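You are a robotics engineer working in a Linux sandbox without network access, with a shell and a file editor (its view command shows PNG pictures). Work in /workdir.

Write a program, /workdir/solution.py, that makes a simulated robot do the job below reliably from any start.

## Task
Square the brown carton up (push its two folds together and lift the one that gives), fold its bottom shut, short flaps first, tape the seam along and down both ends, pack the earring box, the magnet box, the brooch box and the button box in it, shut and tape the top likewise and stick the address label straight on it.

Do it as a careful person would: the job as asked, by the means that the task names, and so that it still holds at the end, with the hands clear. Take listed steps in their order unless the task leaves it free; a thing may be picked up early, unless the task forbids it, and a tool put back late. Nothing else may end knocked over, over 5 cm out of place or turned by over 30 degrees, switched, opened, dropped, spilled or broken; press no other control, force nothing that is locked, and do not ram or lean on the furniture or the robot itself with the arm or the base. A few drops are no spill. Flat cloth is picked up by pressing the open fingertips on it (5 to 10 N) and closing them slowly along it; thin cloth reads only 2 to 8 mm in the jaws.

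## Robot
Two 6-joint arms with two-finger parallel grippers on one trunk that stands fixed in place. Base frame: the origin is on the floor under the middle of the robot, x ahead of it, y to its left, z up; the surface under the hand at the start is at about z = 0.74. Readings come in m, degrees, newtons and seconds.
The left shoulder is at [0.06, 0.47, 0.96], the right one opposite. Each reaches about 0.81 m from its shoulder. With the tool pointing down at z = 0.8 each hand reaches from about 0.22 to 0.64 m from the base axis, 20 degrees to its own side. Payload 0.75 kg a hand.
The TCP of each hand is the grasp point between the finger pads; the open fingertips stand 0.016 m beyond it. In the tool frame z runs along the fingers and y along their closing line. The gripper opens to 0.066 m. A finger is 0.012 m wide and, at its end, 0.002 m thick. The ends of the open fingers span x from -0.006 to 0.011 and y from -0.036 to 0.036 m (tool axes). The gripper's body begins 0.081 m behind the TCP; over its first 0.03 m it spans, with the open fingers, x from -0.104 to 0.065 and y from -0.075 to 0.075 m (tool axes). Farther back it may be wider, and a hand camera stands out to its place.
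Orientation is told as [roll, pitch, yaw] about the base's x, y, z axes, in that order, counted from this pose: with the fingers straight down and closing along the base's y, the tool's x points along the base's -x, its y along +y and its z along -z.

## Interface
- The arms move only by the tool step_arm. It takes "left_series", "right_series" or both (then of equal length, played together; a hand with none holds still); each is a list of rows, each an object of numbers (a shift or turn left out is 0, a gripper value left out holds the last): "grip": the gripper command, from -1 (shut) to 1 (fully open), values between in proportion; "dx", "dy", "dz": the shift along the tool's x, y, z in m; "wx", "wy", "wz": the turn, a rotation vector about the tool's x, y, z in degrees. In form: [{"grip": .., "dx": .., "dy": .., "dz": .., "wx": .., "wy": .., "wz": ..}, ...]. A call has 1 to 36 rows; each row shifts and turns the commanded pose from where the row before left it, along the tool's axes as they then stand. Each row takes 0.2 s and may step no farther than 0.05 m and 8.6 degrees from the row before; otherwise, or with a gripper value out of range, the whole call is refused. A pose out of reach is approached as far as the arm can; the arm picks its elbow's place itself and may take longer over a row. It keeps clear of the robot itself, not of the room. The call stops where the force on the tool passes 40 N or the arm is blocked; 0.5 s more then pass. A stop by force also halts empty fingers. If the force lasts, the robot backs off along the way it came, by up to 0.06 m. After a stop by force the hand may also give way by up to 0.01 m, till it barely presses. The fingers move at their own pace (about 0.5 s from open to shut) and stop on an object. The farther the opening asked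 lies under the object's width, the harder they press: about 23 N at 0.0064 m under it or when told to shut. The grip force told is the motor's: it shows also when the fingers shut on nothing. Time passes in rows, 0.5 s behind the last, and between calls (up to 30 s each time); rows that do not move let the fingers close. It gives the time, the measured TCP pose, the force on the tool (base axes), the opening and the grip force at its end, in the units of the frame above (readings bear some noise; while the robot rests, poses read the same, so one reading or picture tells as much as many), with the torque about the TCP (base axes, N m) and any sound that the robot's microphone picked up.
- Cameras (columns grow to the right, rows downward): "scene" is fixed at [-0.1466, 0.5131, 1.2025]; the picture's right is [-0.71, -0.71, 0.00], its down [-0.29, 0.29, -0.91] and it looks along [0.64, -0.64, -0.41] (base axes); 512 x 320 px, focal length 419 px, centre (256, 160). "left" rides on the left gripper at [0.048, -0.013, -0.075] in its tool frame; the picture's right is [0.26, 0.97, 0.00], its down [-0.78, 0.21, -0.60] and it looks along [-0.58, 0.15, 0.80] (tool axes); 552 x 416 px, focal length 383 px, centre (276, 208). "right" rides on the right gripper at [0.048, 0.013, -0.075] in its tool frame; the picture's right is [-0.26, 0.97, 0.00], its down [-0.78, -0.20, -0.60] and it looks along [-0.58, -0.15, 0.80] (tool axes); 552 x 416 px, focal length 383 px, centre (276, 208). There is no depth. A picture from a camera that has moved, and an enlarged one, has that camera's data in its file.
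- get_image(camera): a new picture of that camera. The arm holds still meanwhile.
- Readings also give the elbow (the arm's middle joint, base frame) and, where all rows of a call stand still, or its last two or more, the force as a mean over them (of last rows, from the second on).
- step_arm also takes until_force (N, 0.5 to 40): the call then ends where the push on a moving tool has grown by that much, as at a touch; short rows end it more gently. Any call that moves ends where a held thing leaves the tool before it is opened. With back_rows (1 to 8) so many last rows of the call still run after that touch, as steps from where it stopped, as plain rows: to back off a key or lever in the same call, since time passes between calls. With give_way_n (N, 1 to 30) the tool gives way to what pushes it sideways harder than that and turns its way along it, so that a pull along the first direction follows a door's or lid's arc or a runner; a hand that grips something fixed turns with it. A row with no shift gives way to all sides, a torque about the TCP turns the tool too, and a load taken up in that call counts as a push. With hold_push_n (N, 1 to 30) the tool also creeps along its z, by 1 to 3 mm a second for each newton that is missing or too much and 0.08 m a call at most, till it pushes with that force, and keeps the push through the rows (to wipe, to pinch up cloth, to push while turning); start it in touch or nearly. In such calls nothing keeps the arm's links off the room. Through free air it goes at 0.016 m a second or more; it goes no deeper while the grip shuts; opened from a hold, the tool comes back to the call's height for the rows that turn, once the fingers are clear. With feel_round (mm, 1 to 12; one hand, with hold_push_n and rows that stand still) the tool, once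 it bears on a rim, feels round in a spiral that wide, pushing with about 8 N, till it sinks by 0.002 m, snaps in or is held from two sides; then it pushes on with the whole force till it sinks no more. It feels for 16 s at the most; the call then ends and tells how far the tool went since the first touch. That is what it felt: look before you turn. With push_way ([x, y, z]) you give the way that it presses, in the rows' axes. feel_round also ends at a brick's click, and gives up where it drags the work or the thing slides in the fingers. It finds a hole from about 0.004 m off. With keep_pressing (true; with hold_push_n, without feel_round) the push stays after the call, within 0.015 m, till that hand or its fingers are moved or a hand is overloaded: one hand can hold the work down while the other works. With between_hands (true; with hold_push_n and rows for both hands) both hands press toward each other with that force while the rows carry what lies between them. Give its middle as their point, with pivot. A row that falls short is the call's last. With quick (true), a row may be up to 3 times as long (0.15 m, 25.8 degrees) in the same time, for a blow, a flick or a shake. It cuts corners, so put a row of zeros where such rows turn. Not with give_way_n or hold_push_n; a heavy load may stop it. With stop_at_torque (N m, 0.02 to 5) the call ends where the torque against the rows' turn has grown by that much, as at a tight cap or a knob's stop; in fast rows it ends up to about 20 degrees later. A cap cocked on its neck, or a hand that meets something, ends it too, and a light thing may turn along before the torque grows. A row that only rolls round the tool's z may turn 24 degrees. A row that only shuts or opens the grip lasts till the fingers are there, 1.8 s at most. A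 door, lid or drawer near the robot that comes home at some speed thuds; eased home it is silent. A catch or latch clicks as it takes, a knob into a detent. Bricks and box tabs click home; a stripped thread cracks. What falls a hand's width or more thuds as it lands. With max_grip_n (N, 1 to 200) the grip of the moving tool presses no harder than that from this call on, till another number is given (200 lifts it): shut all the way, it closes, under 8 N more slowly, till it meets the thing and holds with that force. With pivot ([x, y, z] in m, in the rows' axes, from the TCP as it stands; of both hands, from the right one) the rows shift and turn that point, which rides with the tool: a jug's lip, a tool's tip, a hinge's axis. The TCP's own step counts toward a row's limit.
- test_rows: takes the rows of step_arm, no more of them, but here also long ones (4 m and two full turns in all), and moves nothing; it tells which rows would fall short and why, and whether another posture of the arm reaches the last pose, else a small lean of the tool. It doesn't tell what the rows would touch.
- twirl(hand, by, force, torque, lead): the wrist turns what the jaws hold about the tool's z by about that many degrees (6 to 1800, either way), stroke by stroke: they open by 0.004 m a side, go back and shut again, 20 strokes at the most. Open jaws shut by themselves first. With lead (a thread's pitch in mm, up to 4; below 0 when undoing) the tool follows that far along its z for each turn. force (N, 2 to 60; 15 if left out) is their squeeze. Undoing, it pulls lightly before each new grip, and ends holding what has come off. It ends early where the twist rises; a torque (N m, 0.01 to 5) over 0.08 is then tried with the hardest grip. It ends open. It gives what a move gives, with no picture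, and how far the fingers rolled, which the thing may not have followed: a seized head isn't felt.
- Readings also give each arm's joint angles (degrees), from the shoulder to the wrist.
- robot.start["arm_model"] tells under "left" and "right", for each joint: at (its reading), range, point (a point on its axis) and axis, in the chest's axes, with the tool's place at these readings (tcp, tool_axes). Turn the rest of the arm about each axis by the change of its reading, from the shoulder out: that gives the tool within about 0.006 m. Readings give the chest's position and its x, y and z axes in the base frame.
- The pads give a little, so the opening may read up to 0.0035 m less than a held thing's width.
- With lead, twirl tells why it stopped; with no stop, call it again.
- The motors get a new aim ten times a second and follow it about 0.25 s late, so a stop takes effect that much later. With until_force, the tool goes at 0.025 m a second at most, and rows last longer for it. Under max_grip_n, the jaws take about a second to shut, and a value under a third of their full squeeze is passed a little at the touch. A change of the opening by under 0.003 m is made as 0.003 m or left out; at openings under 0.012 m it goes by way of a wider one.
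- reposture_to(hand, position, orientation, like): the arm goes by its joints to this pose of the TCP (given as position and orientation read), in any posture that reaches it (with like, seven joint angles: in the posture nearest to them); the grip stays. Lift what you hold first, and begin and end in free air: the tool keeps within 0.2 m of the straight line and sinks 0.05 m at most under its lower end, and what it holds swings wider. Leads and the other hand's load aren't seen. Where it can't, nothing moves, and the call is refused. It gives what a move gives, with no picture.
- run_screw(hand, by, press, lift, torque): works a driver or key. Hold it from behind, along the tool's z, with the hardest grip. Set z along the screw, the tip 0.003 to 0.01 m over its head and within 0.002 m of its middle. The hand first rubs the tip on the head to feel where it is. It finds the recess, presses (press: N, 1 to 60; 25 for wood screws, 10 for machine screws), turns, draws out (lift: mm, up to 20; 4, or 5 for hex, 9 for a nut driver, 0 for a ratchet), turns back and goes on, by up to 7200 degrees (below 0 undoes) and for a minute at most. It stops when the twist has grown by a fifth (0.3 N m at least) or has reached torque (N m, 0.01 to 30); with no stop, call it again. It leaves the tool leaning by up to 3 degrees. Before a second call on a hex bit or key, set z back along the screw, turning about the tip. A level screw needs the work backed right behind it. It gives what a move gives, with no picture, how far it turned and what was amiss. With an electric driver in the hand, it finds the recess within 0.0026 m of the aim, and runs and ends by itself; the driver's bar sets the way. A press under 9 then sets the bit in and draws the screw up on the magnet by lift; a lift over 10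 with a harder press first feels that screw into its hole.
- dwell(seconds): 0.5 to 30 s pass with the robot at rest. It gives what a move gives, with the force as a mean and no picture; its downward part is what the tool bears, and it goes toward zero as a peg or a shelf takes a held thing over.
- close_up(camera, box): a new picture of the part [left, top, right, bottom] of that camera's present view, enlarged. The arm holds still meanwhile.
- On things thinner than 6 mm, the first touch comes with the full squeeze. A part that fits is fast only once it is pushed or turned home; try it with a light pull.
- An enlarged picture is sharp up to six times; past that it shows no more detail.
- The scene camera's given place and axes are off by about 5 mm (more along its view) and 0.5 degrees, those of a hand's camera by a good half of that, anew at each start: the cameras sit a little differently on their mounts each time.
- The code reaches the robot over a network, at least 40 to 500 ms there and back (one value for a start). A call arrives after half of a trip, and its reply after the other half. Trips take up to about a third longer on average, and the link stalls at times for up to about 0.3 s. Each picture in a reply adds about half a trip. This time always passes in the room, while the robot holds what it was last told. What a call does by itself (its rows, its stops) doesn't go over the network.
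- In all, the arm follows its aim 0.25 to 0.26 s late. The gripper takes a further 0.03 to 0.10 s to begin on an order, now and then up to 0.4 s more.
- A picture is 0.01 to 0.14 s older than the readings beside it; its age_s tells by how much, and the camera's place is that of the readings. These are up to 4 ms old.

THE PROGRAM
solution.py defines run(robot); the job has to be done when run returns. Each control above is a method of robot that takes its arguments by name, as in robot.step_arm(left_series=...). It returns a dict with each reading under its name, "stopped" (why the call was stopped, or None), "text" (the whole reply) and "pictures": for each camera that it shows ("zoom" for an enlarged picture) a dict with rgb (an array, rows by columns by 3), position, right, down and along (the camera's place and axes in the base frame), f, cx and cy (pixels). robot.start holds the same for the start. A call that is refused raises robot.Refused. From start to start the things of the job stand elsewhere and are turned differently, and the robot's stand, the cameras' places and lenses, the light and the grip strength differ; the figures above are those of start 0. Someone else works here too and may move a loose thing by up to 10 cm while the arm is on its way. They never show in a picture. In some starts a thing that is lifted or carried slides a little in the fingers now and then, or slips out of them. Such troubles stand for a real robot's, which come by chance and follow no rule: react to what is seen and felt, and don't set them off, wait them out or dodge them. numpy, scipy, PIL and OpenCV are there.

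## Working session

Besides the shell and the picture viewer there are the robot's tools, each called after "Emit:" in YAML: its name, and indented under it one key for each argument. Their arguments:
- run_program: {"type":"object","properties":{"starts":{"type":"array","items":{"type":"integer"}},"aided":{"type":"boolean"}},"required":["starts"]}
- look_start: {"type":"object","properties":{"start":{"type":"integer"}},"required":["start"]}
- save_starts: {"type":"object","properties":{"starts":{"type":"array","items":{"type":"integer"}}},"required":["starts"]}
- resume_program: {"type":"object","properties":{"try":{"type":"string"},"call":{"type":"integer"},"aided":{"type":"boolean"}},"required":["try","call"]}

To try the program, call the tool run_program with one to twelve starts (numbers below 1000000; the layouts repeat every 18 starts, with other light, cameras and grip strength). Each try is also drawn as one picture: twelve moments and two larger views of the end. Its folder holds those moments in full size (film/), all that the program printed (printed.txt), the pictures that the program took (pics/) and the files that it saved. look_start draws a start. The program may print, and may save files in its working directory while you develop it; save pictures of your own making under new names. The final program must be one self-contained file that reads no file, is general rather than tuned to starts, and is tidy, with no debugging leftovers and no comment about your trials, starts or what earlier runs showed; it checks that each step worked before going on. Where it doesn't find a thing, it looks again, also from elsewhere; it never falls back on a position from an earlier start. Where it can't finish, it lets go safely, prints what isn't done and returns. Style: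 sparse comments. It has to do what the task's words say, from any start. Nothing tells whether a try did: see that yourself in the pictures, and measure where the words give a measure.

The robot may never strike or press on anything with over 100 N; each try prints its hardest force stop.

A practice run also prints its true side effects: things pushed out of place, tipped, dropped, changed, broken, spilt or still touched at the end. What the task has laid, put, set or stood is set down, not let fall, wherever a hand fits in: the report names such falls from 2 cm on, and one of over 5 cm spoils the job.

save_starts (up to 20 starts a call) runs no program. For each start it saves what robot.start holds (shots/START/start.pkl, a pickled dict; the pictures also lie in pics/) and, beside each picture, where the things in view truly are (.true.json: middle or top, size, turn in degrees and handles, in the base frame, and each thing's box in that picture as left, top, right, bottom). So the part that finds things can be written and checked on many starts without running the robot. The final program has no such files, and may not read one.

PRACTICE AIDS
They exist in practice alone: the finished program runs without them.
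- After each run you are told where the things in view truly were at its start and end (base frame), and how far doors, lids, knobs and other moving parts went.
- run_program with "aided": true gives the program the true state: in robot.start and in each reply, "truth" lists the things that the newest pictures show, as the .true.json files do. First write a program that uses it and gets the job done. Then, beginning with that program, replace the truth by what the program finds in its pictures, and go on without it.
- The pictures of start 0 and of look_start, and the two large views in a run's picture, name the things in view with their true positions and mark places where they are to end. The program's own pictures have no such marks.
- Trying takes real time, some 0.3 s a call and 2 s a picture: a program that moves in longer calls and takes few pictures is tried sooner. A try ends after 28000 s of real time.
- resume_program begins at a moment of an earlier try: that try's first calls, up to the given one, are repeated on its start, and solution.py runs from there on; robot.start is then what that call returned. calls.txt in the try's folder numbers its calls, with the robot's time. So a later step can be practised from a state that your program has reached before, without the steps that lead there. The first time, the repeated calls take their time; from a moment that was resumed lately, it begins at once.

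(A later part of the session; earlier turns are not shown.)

View /workdir/tmp/m.png

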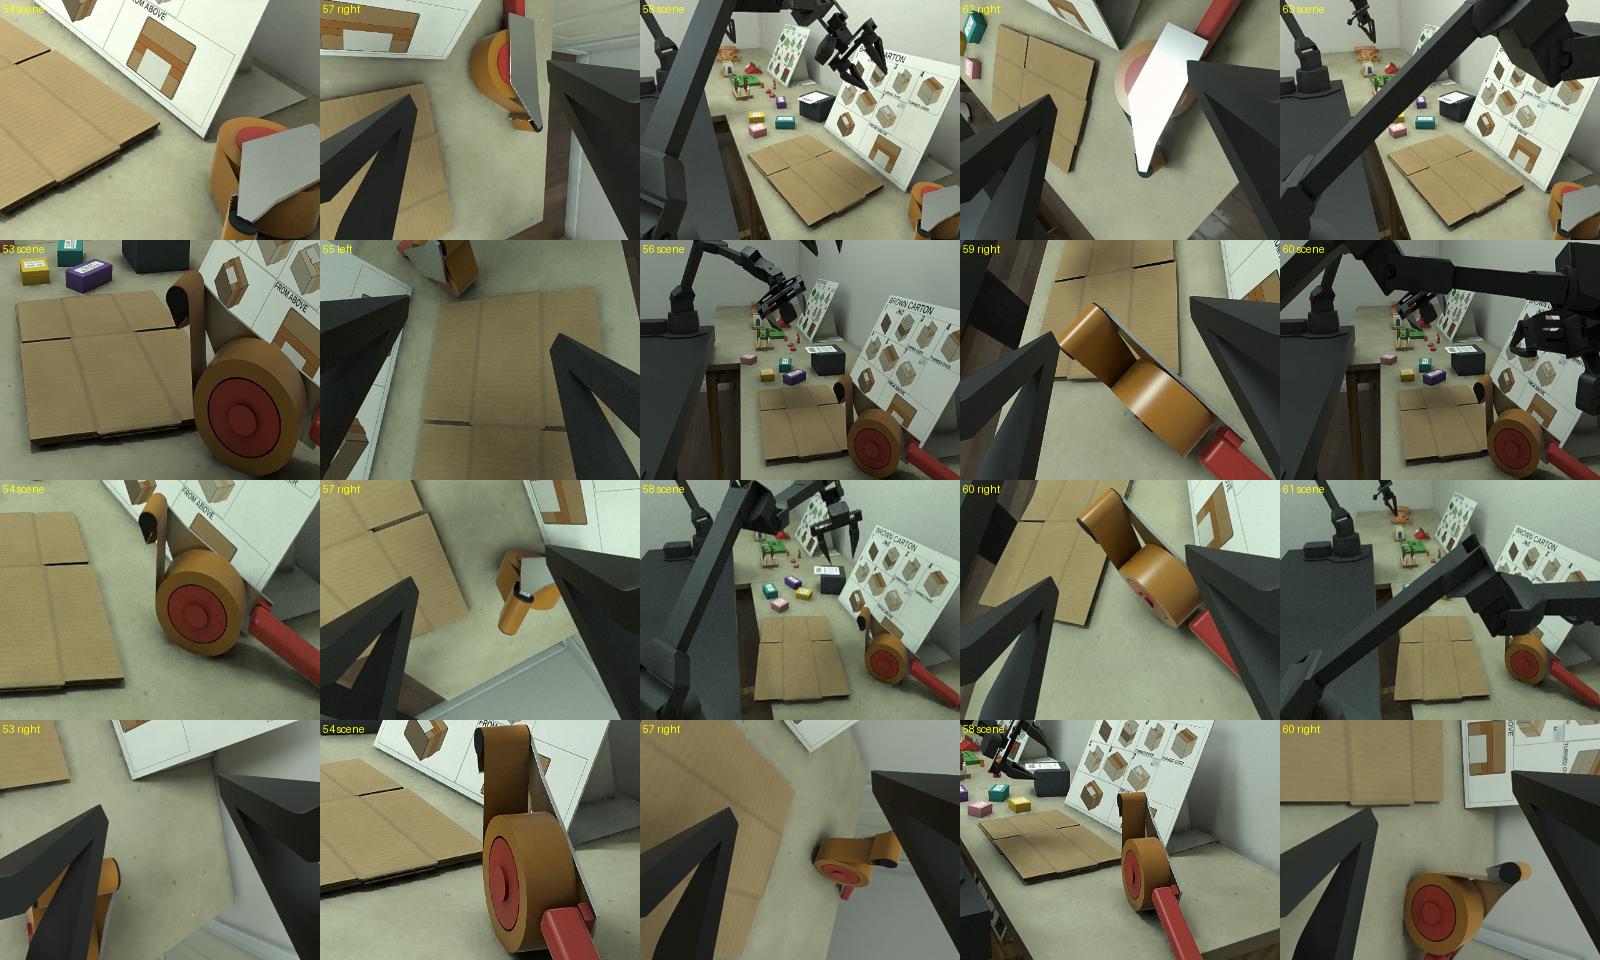

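```bash
cd /workdir && wc -l src/*.py && cat src/45_tape.py
```

```text
   191 src/10_core.py
   291 src/12_robot.py
   221 src/13_things.py
   182 src/14_plan.py
   157 src/20_calib.py
   172 src/25_fit.py
   201 src/30_see.py
   331 src/40_job.py
   172 src/42_square.py
   212 src/45_tape.py
    94 src/48_label.py
   116 src/49_work.py
  2340 total

    # ------------------------------------------------------------ tape

    def press(self, hand, pose, force, at, most=0.018):
        """Pushes at a point with that force, wherever the surface proves to be; gives its distance beyond the point."""
        arm, way, beyond = self.arms[hand], unit(force), 0.0
        for attempt in range(3):
            self.move(**{hand: arm.bearing(pose + beyond * way, force, at)}, step=0.008, rest=1)
            found = (arm.now @ pose.inv @ at - at) @ way
            if abs(min(found, most) - beyond) < 0.002:
                break
            beyond = np.clip(found, -0.012, most)
        return beyond

    def lift_off(self, *hands, height=0.04):
        self.move(**{hand: self.arms[hand].now + height * Z for hand in hands}, step=0.015, rest=1)

    def take_gun(self):
        arm = self.right

        def way(askew, tilt):
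            pose = self.things['gun'].pose @ Pose((-0.05, -0.017, -0.005), spin(2, askew) @ spin(1, -tilt) @ spin(2, 180) @ DOWN)
            return {'right': [pose + 0.07 * Z, pose]}

        options = [(abs(askew) / 40 + (48 - tilt) / 40, askew, tilt) for askew in range(-12, 13, 3) for tilt in (48, 42)]
        for attempt in range(4):
            above, on = way(*self.reach('gun', way, options, 'pick the tape gun up', 0.055, ['table'], lambda: {'gun': None}))['right']
            self.move(right=on, step=0.01, rest=1)
            if abs(self.grip('right', 0, rest=4, max_grip_n=200) - 0.022) < 0.005:
                self.hold('right', 'gun', self.things['gun'].at(arm.now @ GUN_GRIP.inv))
                arm.weight, arm.centre_of_mass = 4.5, GUN_GRIP.inv @ vec(0.03, 0, 0)
                self.move(right=on + 0.1 * Z, step=0.008, rest=2)
                if self.holds('right'):
                    return
            self.let_go('right', 0.055)
            self.lift_off('right', height=0.07)
            self.observe('gun')
        raise Trouble('the tape gun cannot be picked up')

    def return_gun(self):
        self.sight_gun()

        def way(dx, dy, askew):
            place = flat(*self.gun_home.p[:2] + (dx, dy), heading(self.gun_home.R[:, 0]) + askew, self.gun_home.p[2])
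            hanging = place @ self.right.load[1].pose.inv
            if self.room_for(Thing(place, GUN), name='gun') > 0.005:
                return {'right': [hanging + 0.08 * Z, hanging + 0.02 * Z, hanging.about(hanging.p, place.R[:, 1] * 9)]}

        options = [(abs(a) / 60 + np.hypot(dx, dy) * 15, dx, dy, a)
                   for dx, dy, a in product((0, -0.02, 0.02), (0, -0.02, 0.02), range(-15, 16, 5))]
        poses = way(*self.enter(way, options, 'put the tape gun back', touch=['table']))['right']
        self.settle('right')
        self.move(right=poses[1:], step=0.006, rest=2)
        self.let_go('right', 0.055)
        self.things['gun'].pose = flat(*self.things['gun'].pose.p[:2], self.things['gun'].yaw, self.gun_home.p[2])
        self.lift_off('right', height=0.08)
        self.observe('gun')

    def stow_gun(self):
        for attempt in range(3):
            if not self.right.load:
                shift, angle = self.things['gun'].pose.apart(self.gun_home)
                if shift < 0.04 and angle < 24:
                    return
                self.take_gun()
            self.return_gun()
        raise Trouble('the tape gun does not come to lie where it was')

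    def gun_way(self, *legs):
        """The right tool's poses, when the gun stands pitched over the seam with its roller at these places of the lid's frame."""
        return [self.carton.lid @ with_point(spin(1, pitch) @ spin(0, 90), ROLLER, vec(u, *(v or [0]), z)) @ self.right.load[1].pose.inv
                for leg in legs for u, z, pitch, *v in leg]

    def sight_gun(self):
        """Measures how the gun has come to lie in the fingers, holding it upright over the carton."""
        options = [(abs(pitch - 80) / 100 + z, u, z, pitch) for u, z, pitch in product((0.13, 0.05), (0.09, 0.12), (80, 60))]
        self.enter(lambda *stop: {'right': self.gun_way([stop])}, options, 'hold the gun up')
        self.observe('gun')

    def roll(self, leg, force, give=0.0):
        """Rolls along with a force in the lid's frame, under which the gun gives that much in the fingers."""
        lid, poses = self.carton.lid, self.gun_way(leg)
        points, force = [lid @ vec(u, 0, z) for u, z, _ in leg], lid.R @ force
        give += max(self.press('right', poses[0] + give * unit(force), force, points[0], 0.003), -0.002)
        for pose, at in zip(poses, points):
            self.move(right=self.right.bearing(pose + give * unit(force), force, at), step=0.008, twist=4)
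            print('     ', np.round(lid.inv @ at * 1000), np.round(lid.inv @ self.known('gun').pose @ ROLLER * 1000), round(give * 1000), self.right.gap, self.right.force)
            if norm(self.known('gun').pose @ ROLLER - at) > 0.03 or not 0.018 < self.right.gap < 0.026:
                raise Trouble('the tape gun is caught or lost')

    def steady(self, way, options, gap, force, gun_poses):
        """The left hand bears down on the carton, clear of the gun; way gives its axes, its point and the place for that."""
        def poses(*choices):
            R, point, at = way(*choices)
            on = self.carton.lid @ with_point(R, point, at)
            return {'left': [on + Z * (0.035 if at[1] else 0.08), on]}

        beside = self.right.track([self.right.goal] + gun_poses, self.right.q)[::2]
        choices = self.enter(poses, options, 'hold the carton', gap, ['carton'], {'carton': self.carton.folded(0, 90)}, beside)
        self.settle('left')
        self.steadied = True
        self.press('left', poses(*choices)['left'][1], -force * Z, self.carton.lid @ way(*choices)[2])
        self.things['carton'] = self.carton.folded(0, 90)

    def hold_seam(self, gun_poses):
        options = [(abs(u + 0.06) * 10 + abs(lean - 42) / 50, u, lean) for u in (-0.06, -0.07) for lean in (42, 35, 50)]
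        self.steady(lambda u, lean: (spin(1, -lean) @ DOWN, TIP + 0.006 * X, u * X), options, 0.066, 16, gun_poses)

    def hold_edge(self, gun_poses):
        """A fingertip would dig into the board, so the back of a finger lies on the upper edge."""
        def way(u, azimuth, lean, side):
            R = spin(2, azimuth) @ spin(1, -lean) @ DOWN @ spin(2, 90 * side)
            return R, vec(0.003, -0.015 * side, -0.016), vec(u, Carton.SIDE - 0.003, 0)

        options = [(abs(u) * 3 + (lean - 72) / 50 + (azimuth + 90) / 200, u, azimuth, lean, side)
                   for u, azimuth, lean, side in product((-0.02, 0, 0.03), (-45, -55, -65, -75), (72, 77), (1, -1))]
        self.steady(way, options, 0.0, 18, gun_poses)

    def release(self):
        if self.steadied:
            self.steadied = False
            self.lift_off('left')

    def tear_off(self, poses):
        for pose in poses:
            self.move(right=pose, step=0.008, twist=4)
            if 'snap' in self.reading['text']:
                break
        self.unrolling = False
        self.release()
        self.lift_off('right')

    def tape(self):
        """Up the far end, along the seam and down the near end; the roller goes round the edges in the air."""
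        end, top = Carton.END + ROLLER_RADIUS, ROLLER_RADIUS
        start = [(end + 0.02, -0.042, 85)]
        up = [(end, z, 85) for z in (-0.042, -0.022, -0.003)]
        over = [(end, 0.026, 85), (0.086, 0.024, 82)]
        first = [(u, top, 81) for u in (0.086, 0.07, 0.05, 0.03)]
        second = [(0.03 - 0.03 * k, top, 81 - 9 * k) for k in range(5)]
        last = [(-0.09, top, 45), (-0.102, top, 39)]

        def near_end(low, pitch):
            """A steep gun bears on the wall with its sole, so it gets steeper only where the hand runs out of room."""
            return ([(0.005 - end, top + 0.003, 35), (-end - 0.009, 0.01, 32), (-end - 0.006, -0.01, low)],
                    [(-end, z, max(low, pitch - 300 * (z + 0.076))) for z in (-0.012, -0.03, -0.045, -0.06, -0.076)],
                    [(-0.133 - 0.005 * k, 0.011 * k - 0.07, min(pitch + 3 + 3 * k, 60), -0.009 * k) for k in range(11)])

        self.sight_gun()
        options = [((pitch - 28) / 15 + abs(low - 28 + 4 * min(self.failures, 1)) / 20, low, pitch) for low, pitch in product((28, 24), (28, 31, 34, 37))]
        around, down, away = near_end(*self.reach(
            'carton', lambda *pitches: {'right': self.gun_way(start, up, over, first, second, *near_end(*pitches))},
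            options, 'tape the seam', None, ['table'], lambda: {'carton': self.carton.folded(0, 90)}))
        self.hold_seam(self.gun_way(up, over, first))
        self.unrolling = True
        self.roll(up, -6 * X, 0.007)
        self.move(right=self.gun_way(over), step=0.008)
        self.roll(first, -11 * Z)
        self.release()
        self.withdraw('left')
        self.roll(second, -10 * Z, 0.002)
        self.hold_edge(self.gun_way(last, around, down, away))
        self.roll(last, -7 * Z, 0.002)
        self.move(right=self.gun_way(around), step=0.005)
        self.roll(down, 6 * X, 0.008)
        self.tear_off(self.gun_way(away))

    def tape_on(self, face, steps):
        """Whether tape, which is redder than the board, lies across the middle line of a face at all these steps along it."""
        grid = face @ np.array([[(step, v, 0) for v in (-0.01, 0.01, -0.055, 0.055)] for step in steps])
        patch = Thing(face @ Pose((np.mean(steps), 0, 0.005)), [((-np.ptp(steps) / 2, -0.06, 0), (np.ptp(steps) / 2, 0.06, 0))])
        patch.face = face.R[:, 2]
        found, views, cameras = np.zeros(len(steps), bool), [], (*HANDS, 'scene')
        for attempt in range(4):
            for view in self.glance(patch, 0.03, cameras):
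                pixels, tones = view.project(grid), chroma(view)
                red = view.sample(tones[..., 0] - tones[..., 1], pixels)
                shown = view.shows(grid) & (view.tint('orange', pixels) > 0.2)
                board = np.where(shown[:, 2:], red[:, 2:], -9).max(1)
                found |= shown[:, :2].all(1) & (board > -9) & (red[:, :2].min(1) - board > 0.13)
                print('      tape', view.name, np.round(red[:, :2].min(1) - board, 2), shown.sum(1))
                views.append(view)
            if found.all() or attempt == 3:
                return found.all()
            cameras = self.look_at(patch, views)

    def is_taped(self):
        lid = self.carton.lid
        return self.tape_on(lid, np.linspace(-0.09, 0.09, 13)) and all(
            self.tape_on(lid @ Pose(end * Carton.END * X, spin(1, 90 * end)), end * vec(0.015, 0.027, 0.04)) for end in (-1, 1))

    def station(self):
        return [(abs(dx) * 15 + abs(dy) * 15, max(0.412, self.edge + 0.115) + dx, dy - 0.135, -42) for dx, dy in product((0, -0.015), (0, -0.015))]

    def seal(self):
        roll = self.carton.roll
        done = self.carton.upper[::2].min() > 65 and self.is_taped()
        if not done:
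            self.bring(roll, self.station())
            self.take_gun()
            self.tape()
        self.things['carton'] = self.carton.folded(0, 90).folded(1, 90)
        self.carton.taped |= {roll}
        try:
            self.withdraw('left')
            self.observe('carton')
            self.stow_gun()
            done = done or self.is_taped()
        finally:
            self.carton.taped -= {roll} if not done else set()
        if not done:
            raise Trouble('the tape does not cover the seam')
```

```bash
cd /workdir && cat src/13_things.py src/49_work.py
```

```text
# ---------------------------------------------------------------- the things

def flat(x, y, yaw, z=TABLE):
    return Pose((x, y, z), spin(2, yaw))


class Thing:
    """A rigid thing made of cuboids, each given as the arguments of a Block; one with a face is to be seen from that side only."""
    face = None

    def __init__(self, pose, parts):
        self.pose, self.parts, self.angles, self.outlines = pose, parts, np.zeros(0), {}

    def blocks(self):
        return [Block(self.pose, *part) for part in self.parts]

    def corner_points(self):
        return np.vstack([b.pose @ (CUBE * b.half) for b in self.blocks()])

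    def outline(self):
        """Points all over the thing; twins of the same shape share them."""
        shape = self.angles.round().tobytes()
        if shape not in self.outlines:
            self.outlines[shape] = self.pose.inv @ np.vstack([b.points(0.035) for b in self.blocks()])
        return self.pose @ self.outlines[shape]

    def at(self, pose):
        twin = copy.copy(self)
        twin.pose, twin.angles = pose, self.angles.copy()
        return twin

    def changed(self, step, frame=None):
        """The twin that is shifted, turned and bent by the step, about its middle or in the given frame."""
        frame = frame or Pose(self.middle.p)
        twin = self.at(self.pose.about(frame.p, frame.R @ step[3:6]) + frame.R @ step[:3])
        twin.angles += step[6:]
        return twin

    def faces(self, eye):
        return self.face is None or unit(eye - self.middle.p) @ self.face > 0.3

    def tumbles(self):
        """The thing tipped over onto its other sides."""
        twins = [self.at(self.pose.about(self.middle.p, self.pose.R @ rv)) for rv in (90 * X, 90 * Y, -90 * X, 180 * X)]
        return [twin.at(twin.pose + Z * (TABLE - twin.corner_points()[:, 2].min())) for twin in twins]

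    @property
    def play(self):
        """How far each angle may be from what is expected."""
        return self.angles

    @property
    def middle(self):
        return self.pose

    @property
    def yaw(self):
        return heading(self.pose.R[:, 0])


class Carton(Thing):
    """The frame has x along the long walls and z toward the bottom; flap angles count inward from straight on."""
    LONG, WIDE, BOARD, FLAP = 0.21, 0.15, 0.0035, 0.076
    HINGE = 0.048, 0.044
    END, SIDE, LID = LONG / 2 + BOARD, WIDE / 2 + BOARD, HINGE[0] + BOARD

    def __init__(self, pose, shear=2.0):
        super().__init__(pose, None)
        self.angles, self.taped = np.r_[shear, np.zeros(8)], frozenset()

    @property
    def play(self):
        ends = [0.1 if roll in self.taped or self.shear < 8 else 25 if roll == self.roll else 2.5 for roll in (0, -180)]
        return np.r_[12 if self.roll == 90 else 2.5, np.repeat(ends, 4)]

    @staticmethod
    def bent_by(angle):
        """Which blocks move with the angle of that index."""
        return [3 * ((angle - 1) % 4) + 1 + (angle > 4)] if angle else list(range(3, 12))

    @property
    def shear(self):
        return self.angles[0]

    @property
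    def roll(self):
        return int(wrap(90 * round(heading(self.pose.R[2, [2, 1]]) / 90)))

    @property
    def upper_index(self):
        """Where the angles of the upper flaps are kept, long and short by turns."""
        return np.arange(4) + (1 if self.pose.R[2, 2] > 0 else 5)

    @property
    def upper(self):
        return self.angles[self.upper_index]

    def long_flap(self, side):
        """The angle of the upper long flap on that side of the lid's frame."""
        return self.upper[1 + side * int(np.sign(self.pose.R[2, 2]))]

    @property
    def middle(self):
        return Pose(self.pose @ self.corners().mean(0), self.pose.R)

    @property
    def lid(self):
        """Frame on the upper face as it is when shut, x along the seam."""
        return Pose(self.middle.p + self.LID * Z, spin(2, self.yaw))

    def folded(self, first, angle):
        twin = self.at(self.pose)
        twin.angles[self.upper_index[first::2]] = angle
        return twin

    @property
    def ground(self):
        """Frame on the table under the wall that the carton lies on at first."""
        return flat(*self.pose.p[:2], self.yaw)

    def laid(self, ground):
        return self.at(ground @ self.ground.inv @ self.pose)

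    def sheared(self, angle):
        twin = self.at(self.pose)
        twin.angles[0] = angle
        return twin

    def resting(self, x, y, yaw, roll):
        twin = self.at(Pose(0 * Z, spin(2, yaw) @ spin(0, roll)))
        low = twin.corner_points()[:, 2].min()
        return twin.at(twin.pose + np.r_[vec(x, y) - twin.middle.p[:2], TABLE - low])

    def corners(self):
        """Hinge lines counter-clockwise; the first wall is the one that lay on the table."""
        a, b = vec(-self.LONG, -self.WIDE, 0) / 2, vec(self.LONG, -self.WIDE, 0) / 2
        rise = self.WIDE * spin(2, self.shear)[:, 0]
        return np.array([a, b, b + rise, a + rise])

    def blocks(self):
        blocks, corners = [], self.corners()
        for k in range(4):
            a, b = corners[[k, (k + 1) % 4]]
            wall = self.pose @ Pose((a + b) / 2, spin(2, heading(b - a)))
            half, high = norm(b - a) / 2, self.HINGE[k % 2]
            blocks.append(Block(wall, (-half, -self.BOARD, -high), (half, 0, high), 'brown'))
            for end, angle in zip((1, -1), self.angles[1 + k::4]):
                blocks.append(Block(wall @ Pose(end * high * Z, spin(0, -end * angle)),
                                    (self.BOARD - half, -self.BOARD, 0), (half - self.BOARD, 0, end * self.FLAP), 'brown'))
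        return blocks


BOXES = {'earring box': (0.052, 0.052, 0.026), 'magnet box': (0.075, 0.05, 0.03),
         'brooch box': (0.062, 0.05, 0.024), 'button box': (0.08, 0.045, 0.028)}
GUN = [((-0.153, -0.028, -0.015), (-0.023, -0.0085, 0.015), 'red'), ((0.085, -0.062, -0.029), (0.153, -0.015, 0.029)),
       ((-0.037, -0.037, -0.029), (0.08, 0.022, -0.026))
       ] + [((-0.0164, -0.0015, -0.025), (0.0896, 0.0195, 0.025), 'orange', yaw) for yaw in np.arange(0, 180, 22.5)]
ROLLER, ROLLER_RADIUS = vec(0.14, -0.049, 0), 0.0125
GUN_GRIP = Pose((-0.0525, -0.019, -0.0065), spin(1, -53) @ spin(2, 180) @ DOWN)
FEEDER = [((-0.059, -0.05, 0), (0.059, 0.058, 0.074), 'slate'), ((-0.038, -0.0835, 0.075), (0.038, 0.0315, 0.076), 'paper')]


class Box(Thing):
    """The frame lies in the face it stands on, x along that face's longer side."""

    def __init__(self, name, pose, size=None):
        self.name, self.size = name, vec(*size or BOXES[name])
        super().__init__(pose, [(self.size * (-0.5, -0.5, 0), self.size * (0.5, 0.5, 1), name)])

    def tumbles(self):
        a, b, c = BOXES[self.name]
        return [Box(self.name, self.pose, size) for size in ((a, b, c), (a, c, b), (b, c, a))]


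class Label(Thing):
    """The frame lies in the middle of the edge that is pinched, x along the label, which droops by its one angle."""
    LONG, WIDE = 0.114, 0.076

    def __init__(self, pose, droop=0.0):
        super().__init__(pose, None)
        self.angles = vec(droop)

    def joints(self):
        frames = [self.pose]
        for share in (0.68, 0.26, 0.06, 0):
            frames.append(frames[-1] @ Pose(X * self.LONG / 4, spin(1, share * self.angles[0])))
        return frames

    def blocks(self):
        return [Block(frame, (0, -self.WIDE / 2, 0), (self.LONG / 4, self.WIDE / 2, 0.0003), 'white') for frame in self.joints()[:4]]

    def tumbles(self):
        return []

    @property
    def play(self):
        return vec(7 if self.angles[0] > 3 else 0.1)

    @property
    def middle(self):
        return self.joints()[2]

    @property
    def face(self):
        return self.middle.R[:, 2]


def leaflet(foot):
    return Thing(foot @ Pose(0 * Z, spin(1, 30)), [((0, -0.21, 0), (0.004, 0.21, 0.308))])


def fixtures(rig):
    origin = Pose(0 * Z)
    robot = [((-0.4, -0.7, 0), (0.186, 0.7, 0.84)), ((-0.6, -0.3, 0), (-0.05, 0.3, 1.8))]
    robot += [(arm.shoulder - (0.2, half, 0.2), arm.shoulder + (ahead, half, top))
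              for arm in rig.arms.values() for ahead, half, top in ((0.06, 0.07, 0.04), (0.115, 0.115, -0.045))]
    beyond = [((0.8, -1, 0), (1.0, 1, 1.6)), ((0.24, 0.38, 0), (1.0, 1, 0.815)), ((0.58, 0.48, 0), (1.0, 1, 1.05))]
    return {'table': Thing(origin, [((0.19, -1, 0), (1.0, 1, TABLE))]), 'robot': Thing(origin, robot),
            'beyond': Thing(origin, beyond)}

    # ------------------------------------------------------------ the whole

    PACKING = [(abs(y - 0.04) * 4 + (0.385 - x) * 4 + abs(yaw + 84) / 150, x, y, yaw)
               for x, y, yaw in product((0.385, 0.37), (0.04, 0.03), (-84, -77))]

    def open_carton(self):
        """The carton as it will stand to be packed."""
        place = self.PACKING[0][1:]
        if self.carton.roll == -180:
            return self.carton
        return self.carton.sheared(90).resting(*place, 0).folded(0, -35).folded(1, 0).resting(*place, 0)

    def clear_boxes(self):
        moves = dict.fromkeys(BOXES, 0)
        for attempt in range(10):
            waiting = [box for box in map(self.things.get, BOXES) if box.pose.p[1] < 0.195
                       or moves[box.name] < 2 and not self.can_take(box, 'left', True, 0.3 - 0.2 * moves[box.name])]
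            if not waiting:
                return
            name = max(waiting, key=lambda box: box.pose.p[1] + bool(self.can_take(box, 'left')) - 0.4 * moves[box.name]).name
            moves[name] += 1
            self.park(name)
        raise Trouble('the boxes stay in the way')

    def erect(self):
        if min(self.things[name].pose.p[1] for name in BOXES) < 0.19:
            self.clear_boxes()
        if self.carton.roll == 90:
            self.square()
        self.bring(0, self.bench())

    def fill(self):
        for name in BOXES:
            for attempt in range(3):
                if name in self.things:
                    spread = self.carton.upper[::2].max() < -28
                    self.bring(-180, self.PACKING, near=0.025 if spread else 0.01)
                    if not spread:
                        self.long_flaps(-75)
                    self.pack(name)
            if name in self.things:
                raise Trouble(f'the {name} does not get into the carton')

    def steps(self):
        return [('find the things', self.explore), ('make room', self.clear_boxes), ('square the carton up', self.erect),
                ('fold the bottom shut', lambda: self.shut(self.bench())), ('tape the bottom', self.seal),
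                ('turn the carton over', lambda: self.bring(-180, self.bench())), ('pack the boxes', self.fill),
                ('fold the top shut', lambda: self.shut(self.PACKING)), ('tape the top', self.seal), ('stick the label on', self.stick_label)]

    def back_off(self, hand):
        """Takes the hand off whatever it touches; tape that is being laid is drawn out till it tears."""
        arm, room = self.arms[hand], Room(self, hand)
        if self.unrolling and self.holder('gun') is arm:
            u, _, z = self.carton.lid.inv @ self.known('gun').pose @ ROLLER
            out = arm.now + self.carton.lid.R[:, 0] * np.sign(u) * 0.025 * (z < 0.005)
            self.move(right=[out, out + 0.15 * Z], step=0.008, rest=1)
        elif room.clearance(arm.q)[0] < 0.02:
            ways = [Z] if arm.load or self.steadied else [unit(up * Z - arm.now.R[:, 2]) for up in (0.4, 0.1, 9)]
            goals = [arm.inverse(arm.now + length * way, arm.q) for length in (0.04, 0.02, 0) for way in ways]
            self.swing(**{hand: max(goals, key=lambda q: (arm.margin(q) > -2, min(room.clearance(q)[0], 0.01)))}, pace=2, rest=1)

    def find_load(self, hand):
        """Checks that the hand still has what it held, and else looks where that has fallen."""
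        name, thing = self.arms[hand].load[0], self.known(self.arms[hand].load[0])
        if name == 'label':
            if not self.succeeds(self.observe, name):
                self.let_go(hand, 0.022)
                del self.things[name]
        elif not self.holds(hand):
            self.let_go(hand, 0.055)
            self.things[name] = thing.at(flat(*thing.pose.p[:2], thing.yaw, self.gun_home.p[2] if name == 'gun' else TABLE))
            (self.find_box if name in BOXES else self.observe)(name)

    def succeeds(self, action, *arguments, **more):
        try:
            action(*arguments, **more)
            return True
        except Exception as trouble:
            print(f'{action.__name__}: {trouble}')
            return False

    def recover(self):
        """Frees the hands, finds anew what they may have moved and puts down what they hold."""
        for hand in HANDS[::-1]:
            self.succeeds(self.back_off, hand)
        self.steadied = self.unrolling = False
        for hand, arm in self.arms.items():
            self.succeeds(self.find_load if arm.load else self.withdraw, hand)
        if 'carton' in self.things:
            self.succeeds(self.observe, 'carton', angles=[k for k in self.carton.upper_index if self.carton.play[k] > 10])
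        for hand, arm in self.arms.items():
            if arm.load and arm.load[0] in BOXES:
                self.succeeds(self.put_by, hand)
        if self.holder('gun'):
            self.succeeds(self.return_gun)

    def work(self):
        """Gives the names of the steps that are not done."""
        steps = self.steps()
        while steps and self.failures < 5:
            if self.succeeds(steps[0][1]):
                steps, self.failures = steps[1:], 0
            else:
                self.failures += 1
                self.recover()
        if self.holder('label'):
            self.succeeds(self.return_label)
        for hand in HANDS:
            self.succeeds(self.withdraw, hand)
        return [name for name, _ in steps]


def run(robot):
    undone = Job(robot).work()
    print('Not done: ' + ', '.join(undone) if undone else 'The carton is packed, taped and labelled.')
```

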